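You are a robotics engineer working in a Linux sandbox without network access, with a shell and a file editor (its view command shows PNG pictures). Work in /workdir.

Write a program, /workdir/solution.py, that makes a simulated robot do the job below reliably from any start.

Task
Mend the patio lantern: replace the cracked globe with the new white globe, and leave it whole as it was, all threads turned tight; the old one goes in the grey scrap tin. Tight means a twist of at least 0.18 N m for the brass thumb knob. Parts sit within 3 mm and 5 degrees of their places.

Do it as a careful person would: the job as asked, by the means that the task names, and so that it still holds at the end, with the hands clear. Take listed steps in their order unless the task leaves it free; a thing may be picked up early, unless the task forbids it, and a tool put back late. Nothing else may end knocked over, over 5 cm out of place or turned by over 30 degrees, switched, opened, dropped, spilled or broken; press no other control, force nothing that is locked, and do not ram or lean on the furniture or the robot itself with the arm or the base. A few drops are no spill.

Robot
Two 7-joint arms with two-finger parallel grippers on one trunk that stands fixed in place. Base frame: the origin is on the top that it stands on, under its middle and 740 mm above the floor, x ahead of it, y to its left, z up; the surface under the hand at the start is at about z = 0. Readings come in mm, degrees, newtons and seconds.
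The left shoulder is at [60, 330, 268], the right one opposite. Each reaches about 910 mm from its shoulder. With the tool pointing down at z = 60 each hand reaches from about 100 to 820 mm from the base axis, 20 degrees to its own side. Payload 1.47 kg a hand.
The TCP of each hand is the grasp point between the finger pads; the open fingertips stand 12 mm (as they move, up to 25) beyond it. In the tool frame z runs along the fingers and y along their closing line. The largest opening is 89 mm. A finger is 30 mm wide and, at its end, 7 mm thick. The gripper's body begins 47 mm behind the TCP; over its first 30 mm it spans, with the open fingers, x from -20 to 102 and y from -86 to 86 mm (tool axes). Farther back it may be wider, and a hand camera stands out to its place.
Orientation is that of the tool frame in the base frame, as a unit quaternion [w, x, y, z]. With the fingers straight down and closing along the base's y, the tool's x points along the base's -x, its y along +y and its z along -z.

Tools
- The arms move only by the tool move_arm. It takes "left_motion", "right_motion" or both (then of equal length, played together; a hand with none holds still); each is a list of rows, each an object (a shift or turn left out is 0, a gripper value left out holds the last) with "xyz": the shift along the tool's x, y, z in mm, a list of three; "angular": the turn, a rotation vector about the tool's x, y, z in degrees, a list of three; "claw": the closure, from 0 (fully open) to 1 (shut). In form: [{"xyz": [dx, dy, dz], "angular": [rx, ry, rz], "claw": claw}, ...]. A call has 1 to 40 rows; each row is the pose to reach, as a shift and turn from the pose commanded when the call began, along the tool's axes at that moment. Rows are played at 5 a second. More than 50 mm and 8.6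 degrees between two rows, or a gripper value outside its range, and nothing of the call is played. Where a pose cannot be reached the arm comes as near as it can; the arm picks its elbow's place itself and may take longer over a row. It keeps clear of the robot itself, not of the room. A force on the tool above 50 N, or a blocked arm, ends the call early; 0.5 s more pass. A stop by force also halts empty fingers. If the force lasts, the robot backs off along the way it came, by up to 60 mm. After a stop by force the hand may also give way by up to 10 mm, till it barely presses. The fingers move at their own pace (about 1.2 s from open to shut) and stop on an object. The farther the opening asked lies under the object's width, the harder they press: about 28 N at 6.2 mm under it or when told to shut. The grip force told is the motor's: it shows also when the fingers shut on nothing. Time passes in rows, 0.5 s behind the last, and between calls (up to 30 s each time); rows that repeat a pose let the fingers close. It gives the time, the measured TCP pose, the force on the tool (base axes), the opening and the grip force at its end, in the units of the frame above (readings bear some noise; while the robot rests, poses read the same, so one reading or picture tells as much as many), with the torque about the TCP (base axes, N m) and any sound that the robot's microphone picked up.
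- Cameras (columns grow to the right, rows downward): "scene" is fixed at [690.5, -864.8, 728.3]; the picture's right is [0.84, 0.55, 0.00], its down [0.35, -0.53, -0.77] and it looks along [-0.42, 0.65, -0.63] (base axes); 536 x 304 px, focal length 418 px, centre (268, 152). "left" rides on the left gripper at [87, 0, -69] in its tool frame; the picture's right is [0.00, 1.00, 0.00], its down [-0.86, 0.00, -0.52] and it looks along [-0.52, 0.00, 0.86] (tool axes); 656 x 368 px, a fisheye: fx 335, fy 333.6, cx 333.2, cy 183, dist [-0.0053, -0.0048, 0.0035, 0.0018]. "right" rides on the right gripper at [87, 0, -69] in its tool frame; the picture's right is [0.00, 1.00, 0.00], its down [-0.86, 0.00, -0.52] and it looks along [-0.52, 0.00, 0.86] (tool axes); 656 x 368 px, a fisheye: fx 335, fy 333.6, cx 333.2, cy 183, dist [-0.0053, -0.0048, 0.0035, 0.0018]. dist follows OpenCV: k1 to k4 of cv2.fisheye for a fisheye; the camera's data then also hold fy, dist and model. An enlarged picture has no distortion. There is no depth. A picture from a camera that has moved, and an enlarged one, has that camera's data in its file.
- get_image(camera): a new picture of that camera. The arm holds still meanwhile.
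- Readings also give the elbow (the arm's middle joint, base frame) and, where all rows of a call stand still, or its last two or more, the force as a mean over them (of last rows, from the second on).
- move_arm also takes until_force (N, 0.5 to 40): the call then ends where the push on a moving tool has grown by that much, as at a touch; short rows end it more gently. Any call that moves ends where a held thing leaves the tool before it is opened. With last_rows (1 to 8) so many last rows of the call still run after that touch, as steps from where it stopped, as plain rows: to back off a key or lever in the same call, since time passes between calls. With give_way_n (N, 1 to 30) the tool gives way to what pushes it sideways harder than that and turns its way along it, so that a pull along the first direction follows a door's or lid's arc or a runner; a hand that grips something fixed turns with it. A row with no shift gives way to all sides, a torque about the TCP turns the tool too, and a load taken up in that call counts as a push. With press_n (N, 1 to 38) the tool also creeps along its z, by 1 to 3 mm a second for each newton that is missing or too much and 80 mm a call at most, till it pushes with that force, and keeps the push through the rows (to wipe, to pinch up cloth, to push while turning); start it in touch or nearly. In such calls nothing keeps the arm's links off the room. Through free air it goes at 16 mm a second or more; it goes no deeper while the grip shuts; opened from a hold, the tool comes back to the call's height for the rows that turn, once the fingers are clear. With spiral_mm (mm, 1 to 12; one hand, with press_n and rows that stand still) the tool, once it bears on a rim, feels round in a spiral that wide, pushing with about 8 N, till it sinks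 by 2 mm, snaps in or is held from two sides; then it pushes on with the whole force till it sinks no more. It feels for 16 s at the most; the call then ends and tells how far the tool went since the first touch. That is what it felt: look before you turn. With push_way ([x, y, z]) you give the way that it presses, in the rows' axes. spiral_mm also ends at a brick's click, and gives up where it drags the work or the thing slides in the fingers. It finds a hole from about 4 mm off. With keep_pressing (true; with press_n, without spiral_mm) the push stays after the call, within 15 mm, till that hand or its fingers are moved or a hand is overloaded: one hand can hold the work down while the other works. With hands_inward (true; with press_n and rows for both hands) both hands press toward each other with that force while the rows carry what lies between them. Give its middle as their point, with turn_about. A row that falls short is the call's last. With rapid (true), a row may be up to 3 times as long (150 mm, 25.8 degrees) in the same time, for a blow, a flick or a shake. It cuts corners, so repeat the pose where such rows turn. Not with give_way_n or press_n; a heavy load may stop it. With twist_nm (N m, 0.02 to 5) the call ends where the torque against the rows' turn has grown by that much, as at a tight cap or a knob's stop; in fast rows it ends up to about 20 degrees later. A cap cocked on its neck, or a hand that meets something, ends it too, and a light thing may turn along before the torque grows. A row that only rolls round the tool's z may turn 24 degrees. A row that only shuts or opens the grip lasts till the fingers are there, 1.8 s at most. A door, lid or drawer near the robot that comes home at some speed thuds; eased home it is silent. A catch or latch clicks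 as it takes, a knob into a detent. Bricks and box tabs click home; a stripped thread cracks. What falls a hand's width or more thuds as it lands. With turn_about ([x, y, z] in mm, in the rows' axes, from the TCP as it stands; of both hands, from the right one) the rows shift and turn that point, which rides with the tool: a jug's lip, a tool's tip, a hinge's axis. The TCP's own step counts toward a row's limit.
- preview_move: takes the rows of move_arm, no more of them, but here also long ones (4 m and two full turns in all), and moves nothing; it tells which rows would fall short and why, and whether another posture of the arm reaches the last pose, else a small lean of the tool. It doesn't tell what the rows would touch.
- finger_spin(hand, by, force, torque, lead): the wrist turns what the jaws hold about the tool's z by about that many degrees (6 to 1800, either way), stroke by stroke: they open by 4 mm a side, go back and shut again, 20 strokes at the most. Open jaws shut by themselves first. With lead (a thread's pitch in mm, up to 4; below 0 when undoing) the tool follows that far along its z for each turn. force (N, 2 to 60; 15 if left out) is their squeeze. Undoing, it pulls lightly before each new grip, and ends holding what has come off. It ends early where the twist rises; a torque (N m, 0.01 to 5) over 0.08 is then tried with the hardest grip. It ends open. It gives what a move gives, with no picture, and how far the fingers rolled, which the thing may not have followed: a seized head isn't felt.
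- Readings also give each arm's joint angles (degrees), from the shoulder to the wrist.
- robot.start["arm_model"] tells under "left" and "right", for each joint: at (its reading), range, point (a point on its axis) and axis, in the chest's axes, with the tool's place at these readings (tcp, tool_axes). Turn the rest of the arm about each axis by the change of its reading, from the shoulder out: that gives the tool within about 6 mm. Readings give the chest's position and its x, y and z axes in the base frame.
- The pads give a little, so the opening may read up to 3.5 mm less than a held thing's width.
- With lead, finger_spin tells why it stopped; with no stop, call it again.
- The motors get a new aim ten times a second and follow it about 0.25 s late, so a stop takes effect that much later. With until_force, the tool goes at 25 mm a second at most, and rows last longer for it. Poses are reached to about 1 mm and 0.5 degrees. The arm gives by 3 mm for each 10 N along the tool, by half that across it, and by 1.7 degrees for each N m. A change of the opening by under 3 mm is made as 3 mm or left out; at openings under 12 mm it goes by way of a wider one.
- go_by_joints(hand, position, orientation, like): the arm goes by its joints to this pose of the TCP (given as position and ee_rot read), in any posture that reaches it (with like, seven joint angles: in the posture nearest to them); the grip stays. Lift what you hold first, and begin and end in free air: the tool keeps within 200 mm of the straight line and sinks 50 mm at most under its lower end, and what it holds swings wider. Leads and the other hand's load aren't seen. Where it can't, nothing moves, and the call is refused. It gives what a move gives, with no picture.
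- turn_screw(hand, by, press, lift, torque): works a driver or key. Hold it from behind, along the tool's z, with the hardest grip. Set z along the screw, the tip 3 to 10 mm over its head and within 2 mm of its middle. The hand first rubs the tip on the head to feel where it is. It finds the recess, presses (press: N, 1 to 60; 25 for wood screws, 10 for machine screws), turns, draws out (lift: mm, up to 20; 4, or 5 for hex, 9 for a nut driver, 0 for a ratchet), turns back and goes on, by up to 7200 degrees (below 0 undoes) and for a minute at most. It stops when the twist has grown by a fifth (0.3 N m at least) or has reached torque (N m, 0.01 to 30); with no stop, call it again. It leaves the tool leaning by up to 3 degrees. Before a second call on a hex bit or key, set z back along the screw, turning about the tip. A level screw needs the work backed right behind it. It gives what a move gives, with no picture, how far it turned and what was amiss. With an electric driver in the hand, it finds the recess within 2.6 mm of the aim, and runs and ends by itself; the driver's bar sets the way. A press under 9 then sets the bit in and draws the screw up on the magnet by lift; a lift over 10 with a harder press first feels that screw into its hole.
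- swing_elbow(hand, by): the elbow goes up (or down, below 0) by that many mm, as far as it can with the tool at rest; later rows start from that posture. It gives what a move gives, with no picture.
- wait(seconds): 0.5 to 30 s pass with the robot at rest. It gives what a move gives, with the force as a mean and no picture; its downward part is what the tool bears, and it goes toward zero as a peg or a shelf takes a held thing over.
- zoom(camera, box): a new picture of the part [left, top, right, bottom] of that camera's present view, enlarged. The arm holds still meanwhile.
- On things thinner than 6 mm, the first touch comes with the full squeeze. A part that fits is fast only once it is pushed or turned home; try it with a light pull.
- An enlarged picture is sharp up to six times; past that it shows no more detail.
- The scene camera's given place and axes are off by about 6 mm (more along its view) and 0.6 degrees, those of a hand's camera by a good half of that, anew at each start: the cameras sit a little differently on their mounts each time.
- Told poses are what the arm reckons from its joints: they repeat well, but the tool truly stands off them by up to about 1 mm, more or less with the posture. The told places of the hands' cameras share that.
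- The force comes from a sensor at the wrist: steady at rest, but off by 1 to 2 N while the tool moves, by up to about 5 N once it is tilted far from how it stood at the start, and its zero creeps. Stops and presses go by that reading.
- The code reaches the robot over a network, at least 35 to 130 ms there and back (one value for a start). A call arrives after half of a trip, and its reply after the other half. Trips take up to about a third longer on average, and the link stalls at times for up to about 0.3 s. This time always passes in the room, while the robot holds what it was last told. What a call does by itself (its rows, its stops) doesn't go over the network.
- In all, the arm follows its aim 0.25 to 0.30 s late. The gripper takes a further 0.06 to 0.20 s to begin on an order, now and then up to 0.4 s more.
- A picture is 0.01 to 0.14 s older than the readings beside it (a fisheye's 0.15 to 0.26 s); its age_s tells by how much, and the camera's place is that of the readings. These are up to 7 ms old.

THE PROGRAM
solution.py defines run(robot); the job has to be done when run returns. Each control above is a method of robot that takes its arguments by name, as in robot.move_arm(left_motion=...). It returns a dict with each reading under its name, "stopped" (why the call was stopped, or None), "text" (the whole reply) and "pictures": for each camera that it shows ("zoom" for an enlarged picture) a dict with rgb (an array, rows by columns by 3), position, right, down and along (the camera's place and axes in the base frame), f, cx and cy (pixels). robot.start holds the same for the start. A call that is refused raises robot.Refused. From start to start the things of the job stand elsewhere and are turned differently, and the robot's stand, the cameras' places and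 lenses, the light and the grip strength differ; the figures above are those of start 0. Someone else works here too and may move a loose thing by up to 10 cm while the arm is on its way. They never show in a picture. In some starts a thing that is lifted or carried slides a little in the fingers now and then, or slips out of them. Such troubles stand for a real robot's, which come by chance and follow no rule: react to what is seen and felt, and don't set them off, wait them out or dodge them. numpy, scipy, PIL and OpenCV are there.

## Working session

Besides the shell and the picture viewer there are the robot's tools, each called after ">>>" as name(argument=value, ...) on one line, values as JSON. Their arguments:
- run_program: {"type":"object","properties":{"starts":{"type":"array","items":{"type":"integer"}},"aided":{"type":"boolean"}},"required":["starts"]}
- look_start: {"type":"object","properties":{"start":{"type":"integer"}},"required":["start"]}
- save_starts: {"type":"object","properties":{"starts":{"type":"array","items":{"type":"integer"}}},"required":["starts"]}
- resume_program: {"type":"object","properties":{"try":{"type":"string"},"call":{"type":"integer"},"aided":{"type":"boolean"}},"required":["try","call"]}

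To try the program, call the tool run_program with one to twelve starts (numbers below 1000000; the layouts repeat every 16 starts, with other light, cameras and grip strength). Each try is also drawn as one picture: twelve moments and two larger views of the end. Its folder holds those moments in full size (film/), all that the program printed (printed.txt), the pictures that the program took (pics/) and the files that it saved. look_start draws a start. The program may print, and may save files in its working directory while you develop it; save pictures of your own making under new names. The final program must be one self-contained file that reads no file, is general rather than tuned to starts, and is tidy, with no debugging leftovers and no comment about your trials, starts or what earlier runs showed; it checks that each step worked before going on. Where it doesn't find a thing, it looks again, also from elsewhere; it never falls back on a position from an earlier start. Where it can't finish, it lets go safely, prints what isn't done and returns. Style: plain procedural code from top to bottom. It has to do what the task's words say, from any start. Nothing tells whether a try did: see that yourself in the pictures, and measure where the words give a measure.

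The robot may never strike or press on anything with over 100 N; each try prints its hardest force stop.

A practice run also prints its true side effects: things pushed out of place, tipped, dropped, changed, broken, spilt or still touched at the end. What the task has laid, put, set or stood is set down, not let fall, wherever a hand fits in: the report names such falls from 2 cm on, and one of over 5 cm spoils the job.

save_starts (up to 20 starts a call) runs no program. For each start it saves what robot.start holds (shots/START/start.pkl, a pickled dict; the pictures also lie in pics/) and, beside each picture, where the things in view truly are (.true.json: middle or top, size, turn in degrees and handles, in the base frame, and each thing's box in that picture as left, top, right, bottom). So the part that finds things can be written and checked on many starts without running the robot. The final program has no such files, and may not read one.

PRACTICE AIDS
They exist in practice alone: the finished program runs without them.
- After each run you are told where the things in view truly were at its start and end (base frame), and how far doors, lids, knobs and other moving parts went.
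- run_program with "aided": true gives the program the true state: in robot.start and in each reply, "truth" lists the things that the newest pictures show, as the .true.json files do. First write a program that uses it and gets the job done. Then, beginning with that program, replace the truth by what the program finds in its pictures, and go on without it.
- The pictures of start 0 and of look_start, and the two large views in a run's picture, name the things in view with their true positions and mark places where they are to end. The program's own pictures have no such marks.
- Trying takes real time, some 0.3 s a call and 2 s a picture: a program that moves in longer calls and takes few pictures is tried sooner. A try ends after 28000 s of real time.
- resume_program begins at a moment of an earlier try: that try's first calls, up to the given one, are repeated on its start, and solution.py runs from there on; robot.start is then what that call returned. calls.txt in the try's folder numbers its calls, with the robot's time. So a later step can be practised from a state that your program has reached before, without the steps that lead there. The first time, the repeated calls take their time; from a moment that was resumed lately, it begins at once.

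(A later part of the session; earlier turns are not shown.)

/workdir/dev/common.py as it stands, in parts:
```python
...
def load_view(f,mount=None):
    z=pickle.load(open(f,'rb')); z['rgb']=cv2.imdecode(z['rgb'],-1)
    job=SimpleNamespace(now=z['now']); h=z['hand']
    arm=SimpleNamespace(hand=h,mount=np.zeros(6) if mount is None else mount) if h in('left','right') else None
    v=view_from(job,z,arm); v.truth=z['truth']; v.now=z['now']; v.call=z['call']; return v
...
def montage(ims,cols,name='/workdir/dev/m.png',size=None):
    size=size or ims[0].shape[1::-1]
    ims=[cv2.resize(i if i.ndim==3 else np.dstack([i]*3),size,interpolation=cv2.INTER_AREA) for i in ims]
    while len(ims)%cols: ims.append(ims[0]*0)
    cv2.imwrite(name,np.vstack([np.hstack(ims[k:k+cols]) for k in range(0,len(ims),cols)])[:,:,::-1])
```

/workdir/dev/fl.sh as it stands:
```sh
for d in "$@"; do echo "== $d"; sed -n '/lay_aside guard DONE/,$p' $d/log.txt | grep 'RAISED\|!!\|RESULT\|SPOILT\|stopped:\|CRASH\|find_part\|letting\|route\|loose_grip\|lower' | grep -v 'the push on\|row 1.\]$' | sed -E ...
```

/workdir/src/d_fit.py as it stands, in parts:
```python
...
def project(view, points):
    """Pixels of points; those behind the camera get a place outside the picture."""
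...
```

```bash
cd /workdir && sh dev/fl.sh runs/024_start0 runs/024_start5 runs/024_start14
```

```text
== runs/024_start0
   !! 172 268 ["right hand out of reach, approached as far as the arm can: row 37 (row 37: the arm would meet the robot's body; sh
#172 travel RAISED Mishap('the arm was stopped on its way')
RESULT hood 100 hood err[64 -347 -68] tilt 0.0/75
#173 go_by_joints RAISED Mishap('go_by_joints was refused: it found no way there; nothing moved')
   !! 182 292 ['stopped in row 13 (right hand): the held thing left the tool; ']
#182 travel RAISED Mishap('the knob slipped out', 'knob')
#196 find_part True sh0.88 [0 -0 1] knob err[-0 -0 -1] tilt 0.0/0
RESULT knob 60 knob err[-0 -0 -1] tilt 0.0/0
SPOILT guard 85
#231 find_part False sh0.23 [0 0 1] guard err[119 -220 8] tilt 0.0/90
#255 find_part False sh0.34 [0 0 1] guard err[119 -220 8] tilt 0.0/90
#255 find_again RAISED Failure('could not find the guard again')
RESULT FAILED guard 85 could not find the guard again
SPOILT new globe 70
#280 find_part True sh0.85 [-1 -0 0] new globe err[0 -0 0] tilt 89.4/90
#280 loose_grip new globe left cost 11 [228 147 36] tilt -34 roll 0.26
#280 loose_grip new globe right cost 3 [227 151 36] tilt -34 roll 0.00
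#293 lower new globe -0.2/0 p[187 174 69]
RESULT new globe 70 new globe err[2 -0 0] tilt 0.0/0
== runs/024_start5
   !! 186 282 ['the right wrist leant on something, up to 45 N', 'hardest press of base, trunk or arm so far: 34 N', 'stopped in r
#186 lower hood 85.6/44 p[273 84 79]
   !! 187 284 ['hardest press of base, trunk or arm so far: 34 N']
SPOILT hood 100
   !! 188 285 ['hardest press of base, trunk or arm so far: 34 N']
   !! 189 286 ['hardest press of base, trunk or arm so far: 34 N']
   !! 190 292 ['hardest press of base, trunk or arm so far: 34 N']
   !! 192 296 ['hardest press of base, trunk or arm so far: 34 N']
   !! 194 300 ['hardest press of base, trunk or arm so far: 34 N']
   !! 196 303 ['hardest press of base, trunk or arm so far: 34 N']
   !! 198 307 ['hardest press of base, trunk or arm so far: 34 N']
   !! 200 312 ['hardest press of base, trunk or arm so far: 34 N']
#201 find_part True sh0.77 [-0 0 1] hood err[0 -0 -0] tilt 0.0/0
RESULT hood 100 hood err[0 -0 -0] tilt 0.0/0
   !! 202 329 ['hardest press of base, trunk or arm so far: 34 N']
   !! 204 331 ['hardest press of base, trunk or arm so far: 34 N']
   !! 205 332 ['hardest press of base, trunk or arm so far: 34 N']
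   !! 206 333 ['hardest press of base, trunk or arm so far: 34 N']
   !! 207 335 ['hardest press of base, trunk or arm so far: 34 N']
   !! 208 336 ['hardest press of base, trunk or arm so far: 34 N']
   !! 209 342 ['hardest press of base, trunk or arm so far: 34 N']
   !! 210 344 ['hardest press of base, trunk or arm so far: 34 N']
SPOILT knob 60
   !! 211 344 ['hardest press of base, trunk or arm so far: 34 N']
   !! 212 346 ['hardest press of base, trunk or arm so far: 34 N']
   !! 213 350 ['hardest press of base, trunk or arm so far: 34 N']
   !! 215 355 ['hardest press of base, trunk or arm so far: 34 N']
   !! 217 359 ['hardest press of base, trunk or arm so far: 34 N']
   !! 219 366 ['hardest press of base, trunk or arm so far: 34 N']
   !! 221 371 ['hardest press of base, trunk or arm so far: 34 N']
   !! 223 375 ['hardest press of base, trunk or arm so far: 34 N']
#224 find_part True sh0.88 [0 -0 0] knob err[0 -0 0] tilt 85.0/85
#224 loose_grip knob left cost 62 [358 32 30] tilt 10 roll 0.00
#224 loose_grip knob right cost 2 [368 28 31] tilt -30 roll 0.00
   !! 225 385 ['hardest press of base, trunk or arm so far: 34 N']
   !! 226 387 ['hardest press of base, trunk or arm so far: 34 N']
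   !! 227 388 ['hardest press of base, trunk or arm so far: 34 N']
   !! 228 389 ['hardest press of base, trunk or arm so far: 34 N']
   !! 229 391 ['hardest press of base, trunk or arm so far: 34 N']
   !! 230 393 ['hardest press of base, trunk or arm so far: 34 N']
   !! 232 396 ['hardest press of base, trunk or arm so far: 34 N']
   !! 233 398 ['hardest press of base, trunk or arm so far: 34 N']
   !! 234 400 ['hardest press of base, trunk or arm so far: 34 N']
#234 lower knob 4.0/3 p[352 15 28]
   !! 235 401 ['hardest press of base, trunk or arm so far: 34 N']
   !! 236 402 ['hardest press of base, trunk or arm so far: 34 N']
RESULT knob 60 knob err[-0 0 -0] tilt 0.0/0
   !! 238 407 ['hardest press of base, trunk or arm so far: 34 N']
   !! 240 408 ['hardest press of base, trunk or arm so far: 34 N']
   !! 241 409 ['hardest press of base, trunk or arm so far: 34 N']
   !! 242 411 ['hardest press of base, trunk or arm so far: 34 N']
   !! 243 413 ['hardest press of base, trunk or arm so far: 34 N']
   !! 244 423 ['hardest press of base, trunk or arm so far: 34 N']
   !! 245 424 ['hardest press of base, trunk or arm so far: 34 N']
   !! 246 425 ['hardest press of base, trunk or arm so far: 34 N']
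   !! 247 427 ['hardest press of base, trunk or arm so far: 34 N']
   !! 248 428 ['hardest press of base, trunk or arm so far: 34 N']
SPOILT guard 85
   !! 249 429 ['hardest press of base, trunk or arm so far: 34 N']
   !! 250 430 ['hardest press of base, trunk or arm so far: 34 N']
   !! 251 434 ['hardest press of base, trunk or arm so far: 34 N']
   !! 253 438 ['hardest press of base, trunk or arm so far: 34 N']
   !! 255 443 ['hardest press of base, trunk or arm so far: 34 N']
   !! 257 466 ['hardest press of base, trunk or arm so far: 34 N']
   !! 259 470 ['hardest press of base, trunk or arm so far: 34 N']
   !! 261 474 ['hardest press of base, trunk or arm so far: 34 N']
   !! 263 493 ['hardest press of base, trunk or arm so far: 34 N']
   !! 265 497 ['hardest press of base, trunk or arm so far: 34 N']
   !! 267 502 ['hardest press of base, trunk or arm so far: 34 N']
   !! 269 521 ['hardest press of base, trunk or arm so far: 34 N']
   !! 271 525 ['hardest press of base, trunk or arm so far: 34 N']
   !! 273 530 ['hardest press of base, trunk or arm so far: 34 N']
#274 find_part True sh0.63 [-0 -0 -0] guard err[0 -0 -0] tilt 90.5/90
#274 loose_grip guard left cost 15 [231 220 40] tilt -35 roll 0.00
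#274 loose_grip guard right cost 7 [237 227 42] tilt -5 roll -0.00
   !! 275 551 ['hardest press of base, trunk or arm so far: 34 N']
   !! 276 554 ['hardest press of base, trunk or arm so far: 34 N']
   !! 277 555 ['hardest press of base, trunk or arm so far: 34 N']
   !! 278 556 ['hardest press of base, trunk or arm so far: 34 N']
   !! 279 557 ['hardest press of base, trunk or arm so far: 34 N']
   !! 280 559 ['hardest press of base, trunk or arm so far: 34 N']
   !! 281 561 ['hardest press of base, trunk or arm so far: 34 N']
   !! 282 567 ['hardest press of base, trunk or arm so far: 34 N']
   !! 284 568 ['hardest press of base, trunk or arm so far: 34 N']
   !! 285 570 ['hardest press of base, trunk or arm so far: 34 N']
   !! 286 573 ['hardest press of base, trunk or arm so far: 34 N']
#286 lower guard 28.0/29 p[274 243 41]
   !! 287 575 ['hardest press of base, trunk or arm so far: 34 N']
   !! 288 576 ['hardest press of base, trunk or arm so far: 34 N']
   !! 289 578 ['hardest press of base, trunk or arm so far: 34 N']
   !! 291 583 ['hardest press of base, trunk or arm so far: 34 N']
   !! 293 587 ['hardest press of base, trunk or arm so far: 34 N']
   !! 295 610 ['hardest press of base, trunk or arm so far: 34 N']
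   !! 297 614 ['hardest press of base, trunk or arm so far: 34 N']
   !! 299 619 ['hardest press of base, trunk or arm so far: 34 N']
#300 find_part True sh0.71 [1 -0 -0] guard err[0 -0 -0] tilt 90.1/90
#300 loose_grip guard left cost 24 [287 245 43] tilt -40 roll 0.50
#300 loose_grip guard right cost 4 [287 238 36] tilt 55 roll -0.00
   !! 301 641 ['hardest press of base, trunk or arm so far: 34 N']
   !! 302 642 ['hardest press of base, trunk or arm so far: 34 N']
   !! 303 643 ['hardest press of base, trunk or arm so far: 34 N']
   !! 304 646 ['hardest press of base, trunk or arm so far: 34 N']
   !! 305 647 ['hardest press of base, trunk or arm so far: 34 N']
   !! 306 648 ['hardest press of base, trunk or arm so far: 34 N']
   !! 307 650 ['hardest press of base, trunk or arm so far: 34 N']
   !! 308 651 ['hardest press of base, trunk or arm so far: 34 N']
   !! 309 653 ['hardest press of base, trunk or arm so far: 34 N']
   !! 310 659 ['hardest press of base, trunk or arm so far: 34 N']
   !! 311 660 ['hardest press of base, trunk or arm so far: 34 N']
   !! 313 662 ['hardest press of base, trunk or arm so far: 34 N']
   !! 314 664 ['hardest press of base, trunk or arm so far: 34 N']
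   !! 315 666 ['hardest press of base, trunk or arm so far: 34 N']
#315 lower guard 0.5/0 p[242 249 79]
   !! 316 667 ['hardest press of base, trunk or arm so far: 34 N']
   !! 317 668 ['hardest press of base, trunk or arm so far: 34 N']
RESULT guard 85 guard err[0 -0 -0] tilt 0.0/0
   !! 319 677 ['hardest press of base, trunk or arm so far: 34 N']
   !! 320 678 ['hardest press of base, trunk or arm so far: 34 N']
   !! 322 680 ['hardest press of base, trunk or arm so far: 34 N']
   !! 323 681 ['hardest press of base, trunk or arm so far: 34 N']
   !! 324 682 ['hardest press of base, trunk or arm so far: 34 N']
   !! 325 684 ['hardest press of base, trunk or arm so far: 34 N']
   !! 326 686 ['hardest press of base, trunk or arm so far: 34 N']
   !! 327 690 ['hardest press of base, trunk or arm so far: 34 N']
   !! 328 691 ['hardest press of base, trunk or arm so far: 34 N']
SPOILT new globe 70
   !! 329 692 ['hardest press of base, trunk or arm so far: 34 N']
   !! 330 694 ['hardest press of base, trunk or arm so far: 34 N']
   !! 331 698 ['hardest press of base, trunk or arm so far: 34 N']
   !! 333 702 ['hardest press of base, trunk or arm so far: 34 N']
   !! 335 706 ['hardest press of base, trunk or arm so far: 34 N']
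   !! 337 718 ['hardest press of base, trunk or arm so far: 34 N']
   !! 339 723 ['hardest press of base, trunk or arm so far: 34 N']
   !! 341 727 ['hardest press of base, trunk or arm so far: 34 N']
#342 find_part True sh0.86 [-1 0 0] new globe err[0 -0 -0] tilt 89.9/90
#342 loose_grip new globe left cost 20 [411 84 35] tilt 30 roll -0.00
#342 loose_grip new globe right cost 2 [410 84 35] tilt -35 roll 0.00
   !! 343 747 ['hardest press of base, trunk or arm so far: 34 N']
   !! 344 750 ['hardest press of base, trunk or arm so far: 34 N']
   !! 345 750 ['hardest press of base, trunk or arm so far: 34 N']
   !! 346 752 ['hardest press of base, trunk or arm so far: 34 N']
   !! 347 753 ['hardest press of base, trunk or arm so far: 34 N']
   !! 348 755 ['hardest press of base, trunk or arm so far: 34 N']
   !! 349 757 ['hardest press of base, trunk or arm so far: 34 N']
   !! 350 761 ['hardest press of base, trunk or arm so far: 34 N']
   !! 351 763 ['hardest press of base, trunk or arm so far: 34 N']
   !! 352 764 ['hardest press of base, trunk or arm so far: 34 N']
   !! 353 765 ['hardest press of base, trunk or arm so far: 34 N']
   !! 355 767 ['hardest press of base, trunk or arm so far: 34 N']
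   !! 356 769 ['hardest press of base, trunk or arm so far: 34 N']
   !! 357 771 ['hardest press of base, trunk or arm so far: 34 N']
#357 lower new globe 0.1/0 p[420 73 68]
   !! 358 772 ['hardest press of base, trunk or arm so far: 34 N']
   !! 359 773 ['hardest press of base, trunk or arm so far: 34 N']
RESULT new globe 70 new globe err[0 -1 0] tilt 0.0/0
   !! 361 775 ['hardest press of base, trunk or arm so far: 34 N']
   !! 362 776 ['hardest press of base, trunk or arm so far: 34 N']
   !! 363 777 ['hardest press of base, trunk or arm so far: 34 N']
   !! 364 778 ['hardest press of base, trunk or arm so far: 34 N']
   !! 365 784 ['hardest press of base, trunk or arm so far: 34 N']
   !! 366 786 ['hardest press of base, trunk or arm so far: 34 N']
== runs/024_start14
   !! 205 308 ['the left wrist leant on something, up to 32 N', 'stopped in row 9 (left hand): the arm was blocked (hand on someth
#205 lower hood 87.7/44 p[272 -85 81]
   !! 206 310 ['the left wrist leant on something, up to 9 N']
SPOILT hood 100
   !! 207 310 ['the left wrist leant on something, up to 6 N']
   !! 208 313 ['the left wrist leant on something, up to 6 N']
#208 go_by_joints RAISED Mishap('go_by_joints was refused: it found no way there; nothing moved')
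   !! 209 314 ['left hand out of reach, approached as far as the arm can: row 1 (row 1: the arm would meet the other arm; short by
#209 travel RAISED Mishap('the arm was stopped on its way')
#211 go_by_joints RAISED Mishap('go_by_joints was refused: it found no way there; nothing moved')
   !! 212 318 ['left hand out of reach, approached as far as the arm can: row 1 (row 1: the arm would meet the other arm; short by
#212 travel RAISED Mishap('the arm was stopped on its way')
#214 go_by_joints RAISED Mishap('go_by_joints was refused: it found no way there; nothing moved')
   !! 215 321 ['left hand out of reach, approached as far as the arm can: row 1 (row 1: the arm would meet the other arm; short by
#215 travel RAISED Mishap('the arm was stopped on its way')
#217 go_by_joints RAISED Mishap('go_by_joints was refused: it found no way there; nothing moved')
   !! 218 324 ['left hand out of reach, approached as far as the arm can: row 1 (row 1: the arm would meet the other arm; short by
#218 travel RAISED Mishap('the arm was stopped on its way')
#220 go_by_joints RAISED Mishap('go_by_joints was refused: it found no way there; nothing moved')
   !! 221 328 ['left hand out of reach, approached as far as the arm can: row 1 (row 1: the arm would meet the other arm; short by
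#221 travel RAISED Mishap('the arm was stopped on its way')
#223 go_by_joints RAISED Mishap('go_by_joints was refused: it found no way there; nothing moved')
   !! 224 331 ['left hand out of reach, approached as far as the arm can: row 1 (row 1: the arm would meet the other arm; short by
#224 travel RAISED Mishap('the arm was stopped on its way')
#226 go_by_joints RAISED Mishap('go_by_joints was refused: it found no way there; nothing moved')
   !! 227 335 ['left hand out of reach, approached as far as the arm can: row 1 (row 1: the arm would meet the other arm; short by
#227 travel RAISED Mishap('the arm was stopped on its way')
#229 go_by_joints RAISED Mishap('go_by_joints was refused: it found no way there; nothing moved')
   !! 230 338 ['left hand out of reach, approached as far as the arm can: row 1 (row 1: the arm would meet the other arm; short by
#230 travel RAISED Mishap('the arm was stopped on its way')
#232 go_by_joints RAISED Mishap('go_by_joints was refused: it found no way there; nothing moved')
   !! 233 341 ['left hand out of reach, approached as far as the arm can: row 1 (row 1: the arm would meet the other arm; short by
#233 travel RAISED Mishap('the arm was stopped on its way')
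RESULT FAILED hood 100 the arm was stopped on its way
#235 go_by_joints RAISED Mishap('go_by_joints was refused: it found no way there; nothing moved')
#236 go_by_joints RAISED Mishap('go_by_joints was refused: it found no way there; nothing moved')
#237 go_by_joints RAISED Mishap('go_by_joints was refused: it found no way there; nothing moved')
#243 hover_over RAISED Mishap('the knob is not where it was', 'knob')
#258 find_part True sh0.95 [0 -0 1] knob err[0 0 -1] tilt 0.0/0
RESULT knob 60 knob err[0 0 -1] tilt 0.0/0
SPOILT guard 85
#281 find_part True sh0.70 [-0 -0 0] guard err[0 0 -0] tilt 89.9/90
#281 loose_grip guard left cost 2 [425 76 37] tilt 55 roll -0.00
#281 loose_grip guard right cost 19 [429 77 41] tilt 35 roll -0.00
   !! 289 500 ['stopped in row 11 (left hand): the held thing left the tool; ']
#289 travel RAISED Mishap('the guard slipped out', 'guard')
#305 find_part True sh0.66 [-1 -0 -0] guard err[0 0 -0] tilt 90.1/90
#305 loose_grip guard left cost 3 [376 120 40] tilt -35 roll 0.26
#305 loose_grip guard right cost 12 [372 122 37] tilt 55 roll -0.00
#317 lower guard 0.9/0 p[351 165 77]
RESULT guard 85 guard err[-0 -0 -0] tilt 0.0/0
SPOILT new globe 70
#349 find_part True sh0.73 [-1 -0 -0] new globe err[0 1 0] tilt 90.3/90
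#349 loose_grip new globe left cost 1 [544 -67 31] tilt 55 roll -0.00
#349 loose_grip new globe right cost 26 [550 -66 36] tilt 25 roll -0.00
#364 lower new globe 0.8/0 p[545 -53 73]
RESULT new globe 70 new globe err[-0 -0 0] tilt 0.0/0
```

```bash
cd /workdir && sh dev/fl.sh runs/024_start13
```

```text
== runs/024_start13
   !! 183 279 ['stopped in row 32 (right hand): the held thing left the tool; ']
#183 travel RAISED Mishap('the hood slipped out', 'hood')
#199 find_part True sh1.00 [0 -0 1] hood err[0 -0 -0] tilt 0.1/0
#199 loose_grip hood left cost 22642 [46 173 34] tilt 0 roll -0.00
#199 loose_grip hood right cost 13 [46 173 34] tilt 0 roll -0.00
#199 route to[46 173 55] n13 cost 4 at 12 ends 0 4.8
   !! 200 328 ['right hand out of reach, approached as far as the arm can: row 13 (row 13: the arm would meet the other arm; short
#200 travel RAISED Mishap('the arm was stopped on its way')
   !! 202 331 ['right hand out of reach, approached as far as the arm can: row 3 (row 3: the arm would meet the other arm; short b
#214 find_part True sh0.98 [0 -0 1] hood err[1 -0 -0] tilt 0.2/0
#214 loose_grip hood left cost 22063 [47 172 35] tilt 0 roll -0.00
#214 loose_grip hood right cost 13 [47 172 35] tilt 0 roll -0.00
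#214 route to[47 172 55] n12 cost 4 at 11 ends 0 4.8
   !! 215 374 ['right hand out of reach, approached as far as the arm can: row 12 (row 12: the arm would meet the other arm; short
   !! 216 375 ['right hand out of reach, approached as far as the arm can: row 1 (row 1: the arm would meet the other arm; short b
#216 take_loose RAISED Mishap('the fingers met something beside the hood', 'hood')
   !! 218 377 ['right hand out of reach, approached as far as the arm can: row 1 (row 1: the arm would meet the other arm; short b
#230 find_part True sh0.90 [0 -0 1] hood err[0 -0 -0] tilt 0.1/0
#230 loose_grip hood left cost 21735 [46 172 35] tilt 0 roll -0.00
#230 loose_grip hood right cost 13 [46 172 35] tilt 0 roll -0.00
#230 route to[46 172 55] n11 cost 4 at 10 ends 0 4.9
   !! 231 420 ['right hand out of reach, approached as far as the arm can: row 11 (row 11: the arm would meet the other arm; short
#231 travel RAISED Mishap('the arm was stopped on its way')
   !! 233 423 ['right hand out of reach, approached as far as the arm can: row 2 (row 2: the arm would meet the other arm; short b
#245 find_part True sh0.90 [0 -0 1] hood err[1 -0 -0] tilt 0.1/0
#245 loose_grip hood left cost 21739 [47 172 35] tilt 0 roll -0.00
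#245 loose_grip hood right cost 13 [47 172 35] tilt 0 roll -0.00
#245 route to[47 172 55] n13 cost 4 at 12 ends 0 4.8
   !! 248 469 ['right hand out of reach, approached as far as the arm can: row 3 (row 3: the arm would meet the other arm; short b
   !! 249 470 ['right hand out of reach, approached as far as the arm can: row 2 (row 2: the arm would meet the other arm; short b
#249 take_loose RAISED Mishap('the fingers met something beside the hood', 'hood')
   !! 251 472 ['right hand out of reach, approached as far as the arm can: row 1 (row 1: the arm would meet the other arm; short b
#263 find_part True sh1.02 [0 -0 1] hood err[0 -0 -0] tilt 0.1/0
#263 loose_grip hood left cost 21944 [46 172 34] tilt 0 roll -0.00
#263 loose_grip hood right cost 13 [46 172 34] tilt 0 roll -0.00
#263 route to[46 172 55] n13 cost 4 at 12 ends 0 4.8
   !! 264 516 ['right hand out of reach, approached as far as the arm can: row 13 (row 13: the arm would meet the other arm; short
   !! 265 517 ['right hand out of reach, approached as far as the arm can: row 1 (row 1: the arm would meet the other arm; short b
#265 take_loose RAISED Mishap('the fingers met something beside the hood', 'hood')
   !! 267 519 ['right hand out of reach, approached as far as the arm can: row 1 (row 1: the arm would meet the other arm; short b
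#279 find_part True sh0.95 [0 -0 1] hood err[0 -0 -0] tilt 0.2/0
#279 loose_grip hood left cost 21796 [46 172 34] tilt 0 roll -0.00
#279 loose_grip hood right cost 12 [46 172 34] tilt 0 roll -0.00
#279 route to[46 172 55] n11 cost 4 at 10 ends 0 4.6
   !! 280 562 ['right hand out of reach, approached as far as the arm can: row 11 (row 11: the arm would meet the other arm; short
#280 travel RAISED Mishap('the arm was stopped on its way')
   !! 282 565 ['right hand out of reach, approached as far as the arm can: row 3 (row 3: the arm would meet the other arm; short b
#294 find_part True sh0.97 [0 -0 1] hood err[0 -0 -0] tilt 0.2/0
#294 loose_grip hood left cost 22250 [46 172 34] tilt 0 roll -0.00
#294 loose_grip hood right cost 13 [46 172 34] tilt 0 roll -0.00
#294 route to[46 172 55] n13 cost 4 at 12 ends 0 4.8
   !! 297 611 ['right hand out of reach, approached as far as the arm can: row 2 (row 2: the arm would meet the other arm; short b
   !! 298 612 ['right hand out of reach, approached as far as the arm can: row 2 (row 2: the arm would meet the other arm; short b
#298 take_loose RAISED Mishap('the fingers met something beside the hood', 'hood')
   !! 300 614 ['right hand out of reach, approached as far as the arm can: row 1 (row 1: the arm would meet the other arm; short b
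#312 find_part True sh0.91 [0 -0 1] hood err[0 -0 -1] tilt 0.1/0
#312 loose_grip hood left cost 22160 [46 172 34] tilt 0 roll -0.00
#312 loose_grip hood right cost 13 [46 172 34] tilt 0 roll -0.00
#312 route to[46 172 54] n11 cost 4 at 10 ends 0 4.7
   !! 313 658 ['right hand out of reach, approached as far as the arm can: row 11 (row 11: the arm would meet the other arm; short
#313 travel RAISED Mishap('the arm was stopped on its way')
   !! 315 661 ['right hand out of reach, approached as far as the arm can: row 3 (row 3: the arm would meet the other arm; short b
#327 find_part True sh0.87 [0 -0 1] hood err[1 -0 -0] tilt 0.2/0
#327 loose_grip hood left cost 22006 [47 172 35] tilt 0 roll -0.00
#327 loose_grip hood right cost 13 [47 172 35] tilt 0 roll -0.00
#327 route to[47 172 55] n11 cost 4 at 10 ends 0 4.9
   !! 328 705 ['right hand out of reach, approached as far as the arm can: row 11 (row 11: the arm would meet the other arm; short
#328 travel RAISED Mishap('the arm was stopped on its way')
   !! 330 708 ['right hand out of reach, approached as far as the arm can: row 3 (row 3: the arm would meet the other arm; short b
RESULT FAILED hood 100 the arm was stopped on its way
SPOILT knob 60
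#355 find_part True sh0.83 [0 -0 0] knob err[-0 -0 -2] tilt 85.9/87
#355 loose_grip knob left cost 121 [126 283 39] tilt -15 roll -0.50
#355 loose_grip knob right cost 13 [133 288 31] tilt -31 roll 0.00
#355 route to[133 288 64] n36 cost 4 at 35 ends 0 4.9
   !! 356 772 ["right hand out of reach, approached as far as the arm can: row 31 (row 31: the arm would meet the robot's body; sh
#356 travel RAISED Mishap('the arm was stopped on its way')
#375 find_part True sh0.70 [0 -0 0] knob err[0 -0 0] tilt 87.2/88
#375 loose_grip knob left cost 93 [127 283 40] tilt -17 roll -0.50
#375 loose_grip knob right cost 9 [139 286 26] tilt 62 roll -0.00
   !! 376 824 ["stopped in row 28 (right hand): the arm was blocked (arm near the robot's body); "]
#376 travel RAISED Mishap('the arm was stopped on its way')
#390 find_part True sh0.85 [0 -0 0] knob err[-0 -0 0] tilt 87.6/88
#390 loose_grip knob left cost 79 [127 283 40] tilt -17 roll -0.50
#390 loose_grip knob right cost 9 [139 285 26] tilt 63 roll -0.00
   !! 391 866 ["stopped in row 9 (right hand): the arm was blocked (arm near the robot's body); "]
#391 travel RAISED Mishap('the arm was stopped on its way')
#406 find_part True sh0.82 [0 -0 0] knob err[0 -1 0] tilt 87.5/88
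#406 loose_grip knob left cost 85 [127 282 40] tilt -17 roll -0.50
#406 loose_grip knob right cost 10 [139 285 26] tilt 63 roll -0.00
   !! 407 910 ["stopped in row 10 (right hand): the arm was blocked (arm near the robot's body); "]
#407 travel RAISED Mishap('the arm was stopped on its way')
#423 find_part True sh0.81 [0 -0 0] knob err[-0 -0 -1] tilt 86.9/88
#423 loose_grip knob left cost 113 [127 283 40] tilt -16 roll -0.50
#423 loose_grip knob right cost 12 [133 288 31] tilt -32 roll 0.00
#423 route to[133 288 64] n36 cost 4 at 35 ends 0 4.7
   !! 424 962 ["right hand out of reach, approached as far as the arm can: row 31 (row 31: the arm would meet the robot's body; sh
#424 travel RAISED Mishap('the arm was stopped on its way')
#439 find_part True sh0.75 [0 -0 0] knob err[-0 -0 -0] tilt 87.2/88
#439 loose_grip knob left cost 105 [127 283 40] tilt -17 roll -0.50
#439 loose_grip knob right cost 11 [139 285 26] tilt 62 roll -0.00
   !! 440 1010 ["stopped in row 28 (right hand): the arm was blocked (arm near the robot's body); "]
#440 travel RAISED Mishap('the arm was stopped on its way')
#454 find_part True sh0.87 [0 -0 0] knob err[-0 -0 0] tilt 87.6/88
#454 loose_grip knob left cost 77 [127 283 40] tilt -17 roll -0.50
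#454 loose_grip knob right cost 9 [139 285 26] tilt 63 roll -0.00
   !! 455 1053 ["stopped in row 9 (right hand): the arm was blocked (arm near the robot's body); "]
#455 travel RAISED Mishap('the arm was stopped on its way')
#469 find_part True sh0.83 [0 -0 0] knob err[0 -0 0] tilt 87.7/88
#469 loose_grip knob left cost 82 [127 282 40] tilt -17 roll -0.50
#469 loose_grip knob right cost 9 [139 285 26] tilt 63 roll -0.00
   !! 470 1096 ["stopped in row 9 (right hand): the arm was blocked (arm near the robot's body); "]
#470 travel RAISED Mishap('the arm was stopped on its way')
#486 find_part True sh0.90 [0 -0 0] knob err[-0 -0 0] tilt 87.7/88
#486 loose_grip knob left cost 77 [127 283 40] tilt -17 roll -0.50
#486 loose_grip knob right cost 9 [139 285 26] tilt 63 roll -0.00
   !! 487 1141 ["stopped in row 10 (right hand): the arm was blocked (arm near the robot's body); "]
#487 travel RAISED Mishap('the arm was stopped on its way')
RESULT FAILED knob 60 the arm was stopped on its way
SPOILT guard 85
#512 find_part True sh0.70 [0 -0 0] guard err[0 0 -0] tilt 89.9/90
#512 loose_grip guard left cost 28 [223 96 43] tilt -40 roll 0.50
#512 loose_grip guard right cost 1 [221 90 37] tilt 55 roll -0.00
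   !! 520 1244 ['stopped in row 18 (right hand): the held thing left the tool; ']
#520 travel RAISED Mishap('the guard slipped out', 'guard')
#534 find_part True sh0.68 [-0 0 0] guard err[0 0 -0] tilt 89.9/90
#534 loose_grip guard left cost 37 [159 150 45] tilt -0 roll -0.71
#534 loose_grip guard right cost 7 [168 156 43] tilt 0 roll 0.00
#544 lower guard 27.3/28 p[184 137 42]
#558 find_part True sh0.65 [0 1 0] guard err[0 0 -0] tilt 89.7/90
#558 loose_grip guard left cost 16 [190 145 43] tilt -40 roll -0.50
#558 loose_grip guard right cost 1 [184 146 41] tilt -35 roll 0.00
#569 lower guard -0.4/0 p[208 122 76]
RESULT guard 85 guard err[0 -1 -0] tilt 0.0/0
#589 route to[440 -12 70] n43 cost 4 at 42 ends 0 4.8
SPOILT new globe 70
#606 find_part True sh0.79 [-0 -0 1] new globe err[1 0 0] tilt 0.1/0
RESULT new globe 70 new globe err[1 0 0] tilt 0.1/0
```

```bash
cd /workdir && cat dev/q2.py | head -40; cat dev/common.py; ls runs/024_start0 | head -100 | tr '\n' ' '; sed -n '/SPOILT guard/,/RESULT FAILED/p' runs/024_start0/log.txt | cut -c1-160
```

```text
exec(open('/workdir/dev/common.py').read())
import re
TN={'new globe':'new white globe','guard':'wire guard','hood':'lantern hood','knob':'brass thumb knob'}
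def close_views(d,callno):
    L=open(d+'/log.txt').read(); m=re.search(r'calibrate \w+ \[(.*?)\] \[(.*?)\]',L); mount=np.array([*map(float,m[1].split()),*np.radians([*map(float,m[2].split())])])
    F=sorted(glob.glob(d+'/v*_zoom.pkl')); calls=[pickle.load(open(f,'rb'))['call'] for f in F]
    i=calls.index(callno); return [load_view(f,mount) for f in F[i-2:i+1]]
def overlay(v,b):
    im=v.rgb.copy(); p,_=outline(v,b,[],2.0)
    for u in project(v,b[1]+p@frame_of(b[2]).T): cv2.circle(im,(int(round(u[0])),int(round(u[1]))),1,(255,0,0),-1)
    return im
if __name__=='__main__':
    ims=[]
    for a in sys.argv[2:]:
        d,c=a.split(':'); V=close_views(d,int(c)); name=sys.argv[1]; t=V[-1].truth[TN[name]]
        s,b=fit_loose_part(V,PARTS[name][0],np.array(t['centre'])*[1,1,0],[]); print(s,middle_of(b)-t['centre'],b[2],t,V[0].rgb.shape)
        ims+=[overlay(v,b) for v in V]
    montage(ims,3,size=(520,520))
import sys,pickle,glob,os,time; sys.path.insert(0,'/workdir/dev')
for _p in sorted(glob.glob('/workdir/src/*.py')): exec(compile(open(_p).read(),_p,'exec'))
np.set_printoptions(precision=1,suppress=True,linewidth=200)
NAMES={'lantern base':'base','new white globe':'globe','cracked globe':'globe','wire guard':'guard','lantern hood':'hood','brass thumb knob':'knob'}
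def load_view(f,mount=None):
    z=pickle.load(open(f,'rb')); z['rgb']=cv2.imdecode(z['rgb'],-1)
    job=SimpleNamespace(now=z['now']); h=z['hand']
    arm=SimpleNamespace(hand=h,mount=np.zeros(6) if mount is None else mount) if h in('left','right') else None
    v=view_from(job,z,arm); v.truth=z['truth']; v.now=z['now']; v.call=z['call']; return v
def views_of(d): return [load_view(f) for f in sorted(glob.glob(d+'/v*.pkl'))]
def job_of(d):
    s=pickle.load(open(d+'/start.pkl','rb'))
    return SimpleNamespace(robot=SimpleNamespace(start=s),now=dict(s),arms=[make_arm(h,s) for h in('left','right')])
def sdir(k): return glob.glob(f'/workdir/runs/01[34]_start{k}')[0]
def montage(ims,cols,name='/workdir/dev/m.png',size=None):
    size=size or ims[0].shape[1::-1]
    ims=[cv2.resize(i if i.ndim==3 else np.dstack([i]*3),size,interpolation=cv2.INTER_AREA) for i in ims]
    while len(ims)%cols: ims.append(ims[0]*0)
    cv2.imwrite(name,np.vstack([np.hstack(ims[k:k+cols]) for k in range(0,len(ims),cols)])[:,:,::-1])
calls.pkl calls.txt film film.png log.txt pics printed.txt solution.py start.pkl v000_left.pkl v001_left.pkl v002_left.pkl v003_right.pkl v004_right.pkl v005_right.pkl v006_zoom.pkl v007_zoom.pkl v008_zoom.pkl v009_zoom.pkl v010_zoom.pkl v011_zoom.pkl v012_zoom.pkl v013_zoom.pkl v014_zoom.pkl v015_zoom.pkl v016_zoom.pkl v017_zoom.pkl v018_zoom.pkl v019_zoom.pkl v020_zoom.pkl v021_zoom.pkl v022_zoom.pkl v023_zoom.pkl v024_zoom.pkl v025_zoom.pkl v026_zoom.pkl v027_right.pkl v028_right.pkl v029_right.pkl v030_zoom.pkl v031_zoom.pkl v032_zoom.pkl v033_zoom.pkl v034_right.pkl v035_right.pkl v036_right.pkl v037_zoom.pkl v038_zoom.pkl v039_zoom.pkl v040_zoom.pkl v041_zoom.pkl v042_zoom.pkl v043_zoom.pkl v044_zoom.pkl v045_zoom.pkl v046_right.pkl v047_right.pkl v048_right.pkl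 v049_zoom.pkl v050_zoom.pkl v051_zoom.pkl v052_zoom.pkl v053_zoom.pkl v054_zoom.pkl v055_zoom.pkl v056_zoom.pkl v057_zoom.pkl v058_zoom.pkl v059_right.pkl v060_right.pkl v061_right.pkl v062_zoom.pkl v063_zoom.pkl v064_zoom.pkl v065_zoom.pkl v066_zoom.pkl SPOILT guard 85
trying again: dropped on purpose
#231 t458 find_part False sh0.23 [0.0 0.0 1.0] guard err[119.2 -220.2 8.5] tilt 0.0/90
#255 t585 find_part False sh0.34 [0.0 0.0 1.0] guard err[119.2 -220.2 8.5] tilt 0.0/90
#255 t585 find_again RAISED Failure('could not find the guard again')
RESULT FAILED guard 85 could not find the guard again
```

```bash
cd /workdir && cat > /tmp/a.py <<'E'
exec(open('/workdir/dev/common.py').read())
d='runs/024_start0/'
V=[load_view(d+'v%03d_right.pkl'%k) for k in (34,35,36,46,47,48)]
ims=[]
for v in V:
    im=v.rgb.copy(); u=project(v,np.array([230,361,29.])); cv2.circle(im,tuple(np.round(u).astype(int).tolist()),45,(255,0,0),1); ims.append(im); print(v.tcp,u)
montage(ims,3,size=(560,314))
E
python3 /tmp/a.py
```

```text
[374.2 148.  260.1] [211.2 255.1]
[349.3 110.  260.4] [109.5  14.9]
[374.  148.1 260.4] [ 375.  -164.4]
[350.5 141.4 380.8] [220.3 189.1]
[350.8 141.2 380.7] [163.5 -11. ]
[350.4 141.7 380.7] [ 387.4 -112.7]
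```

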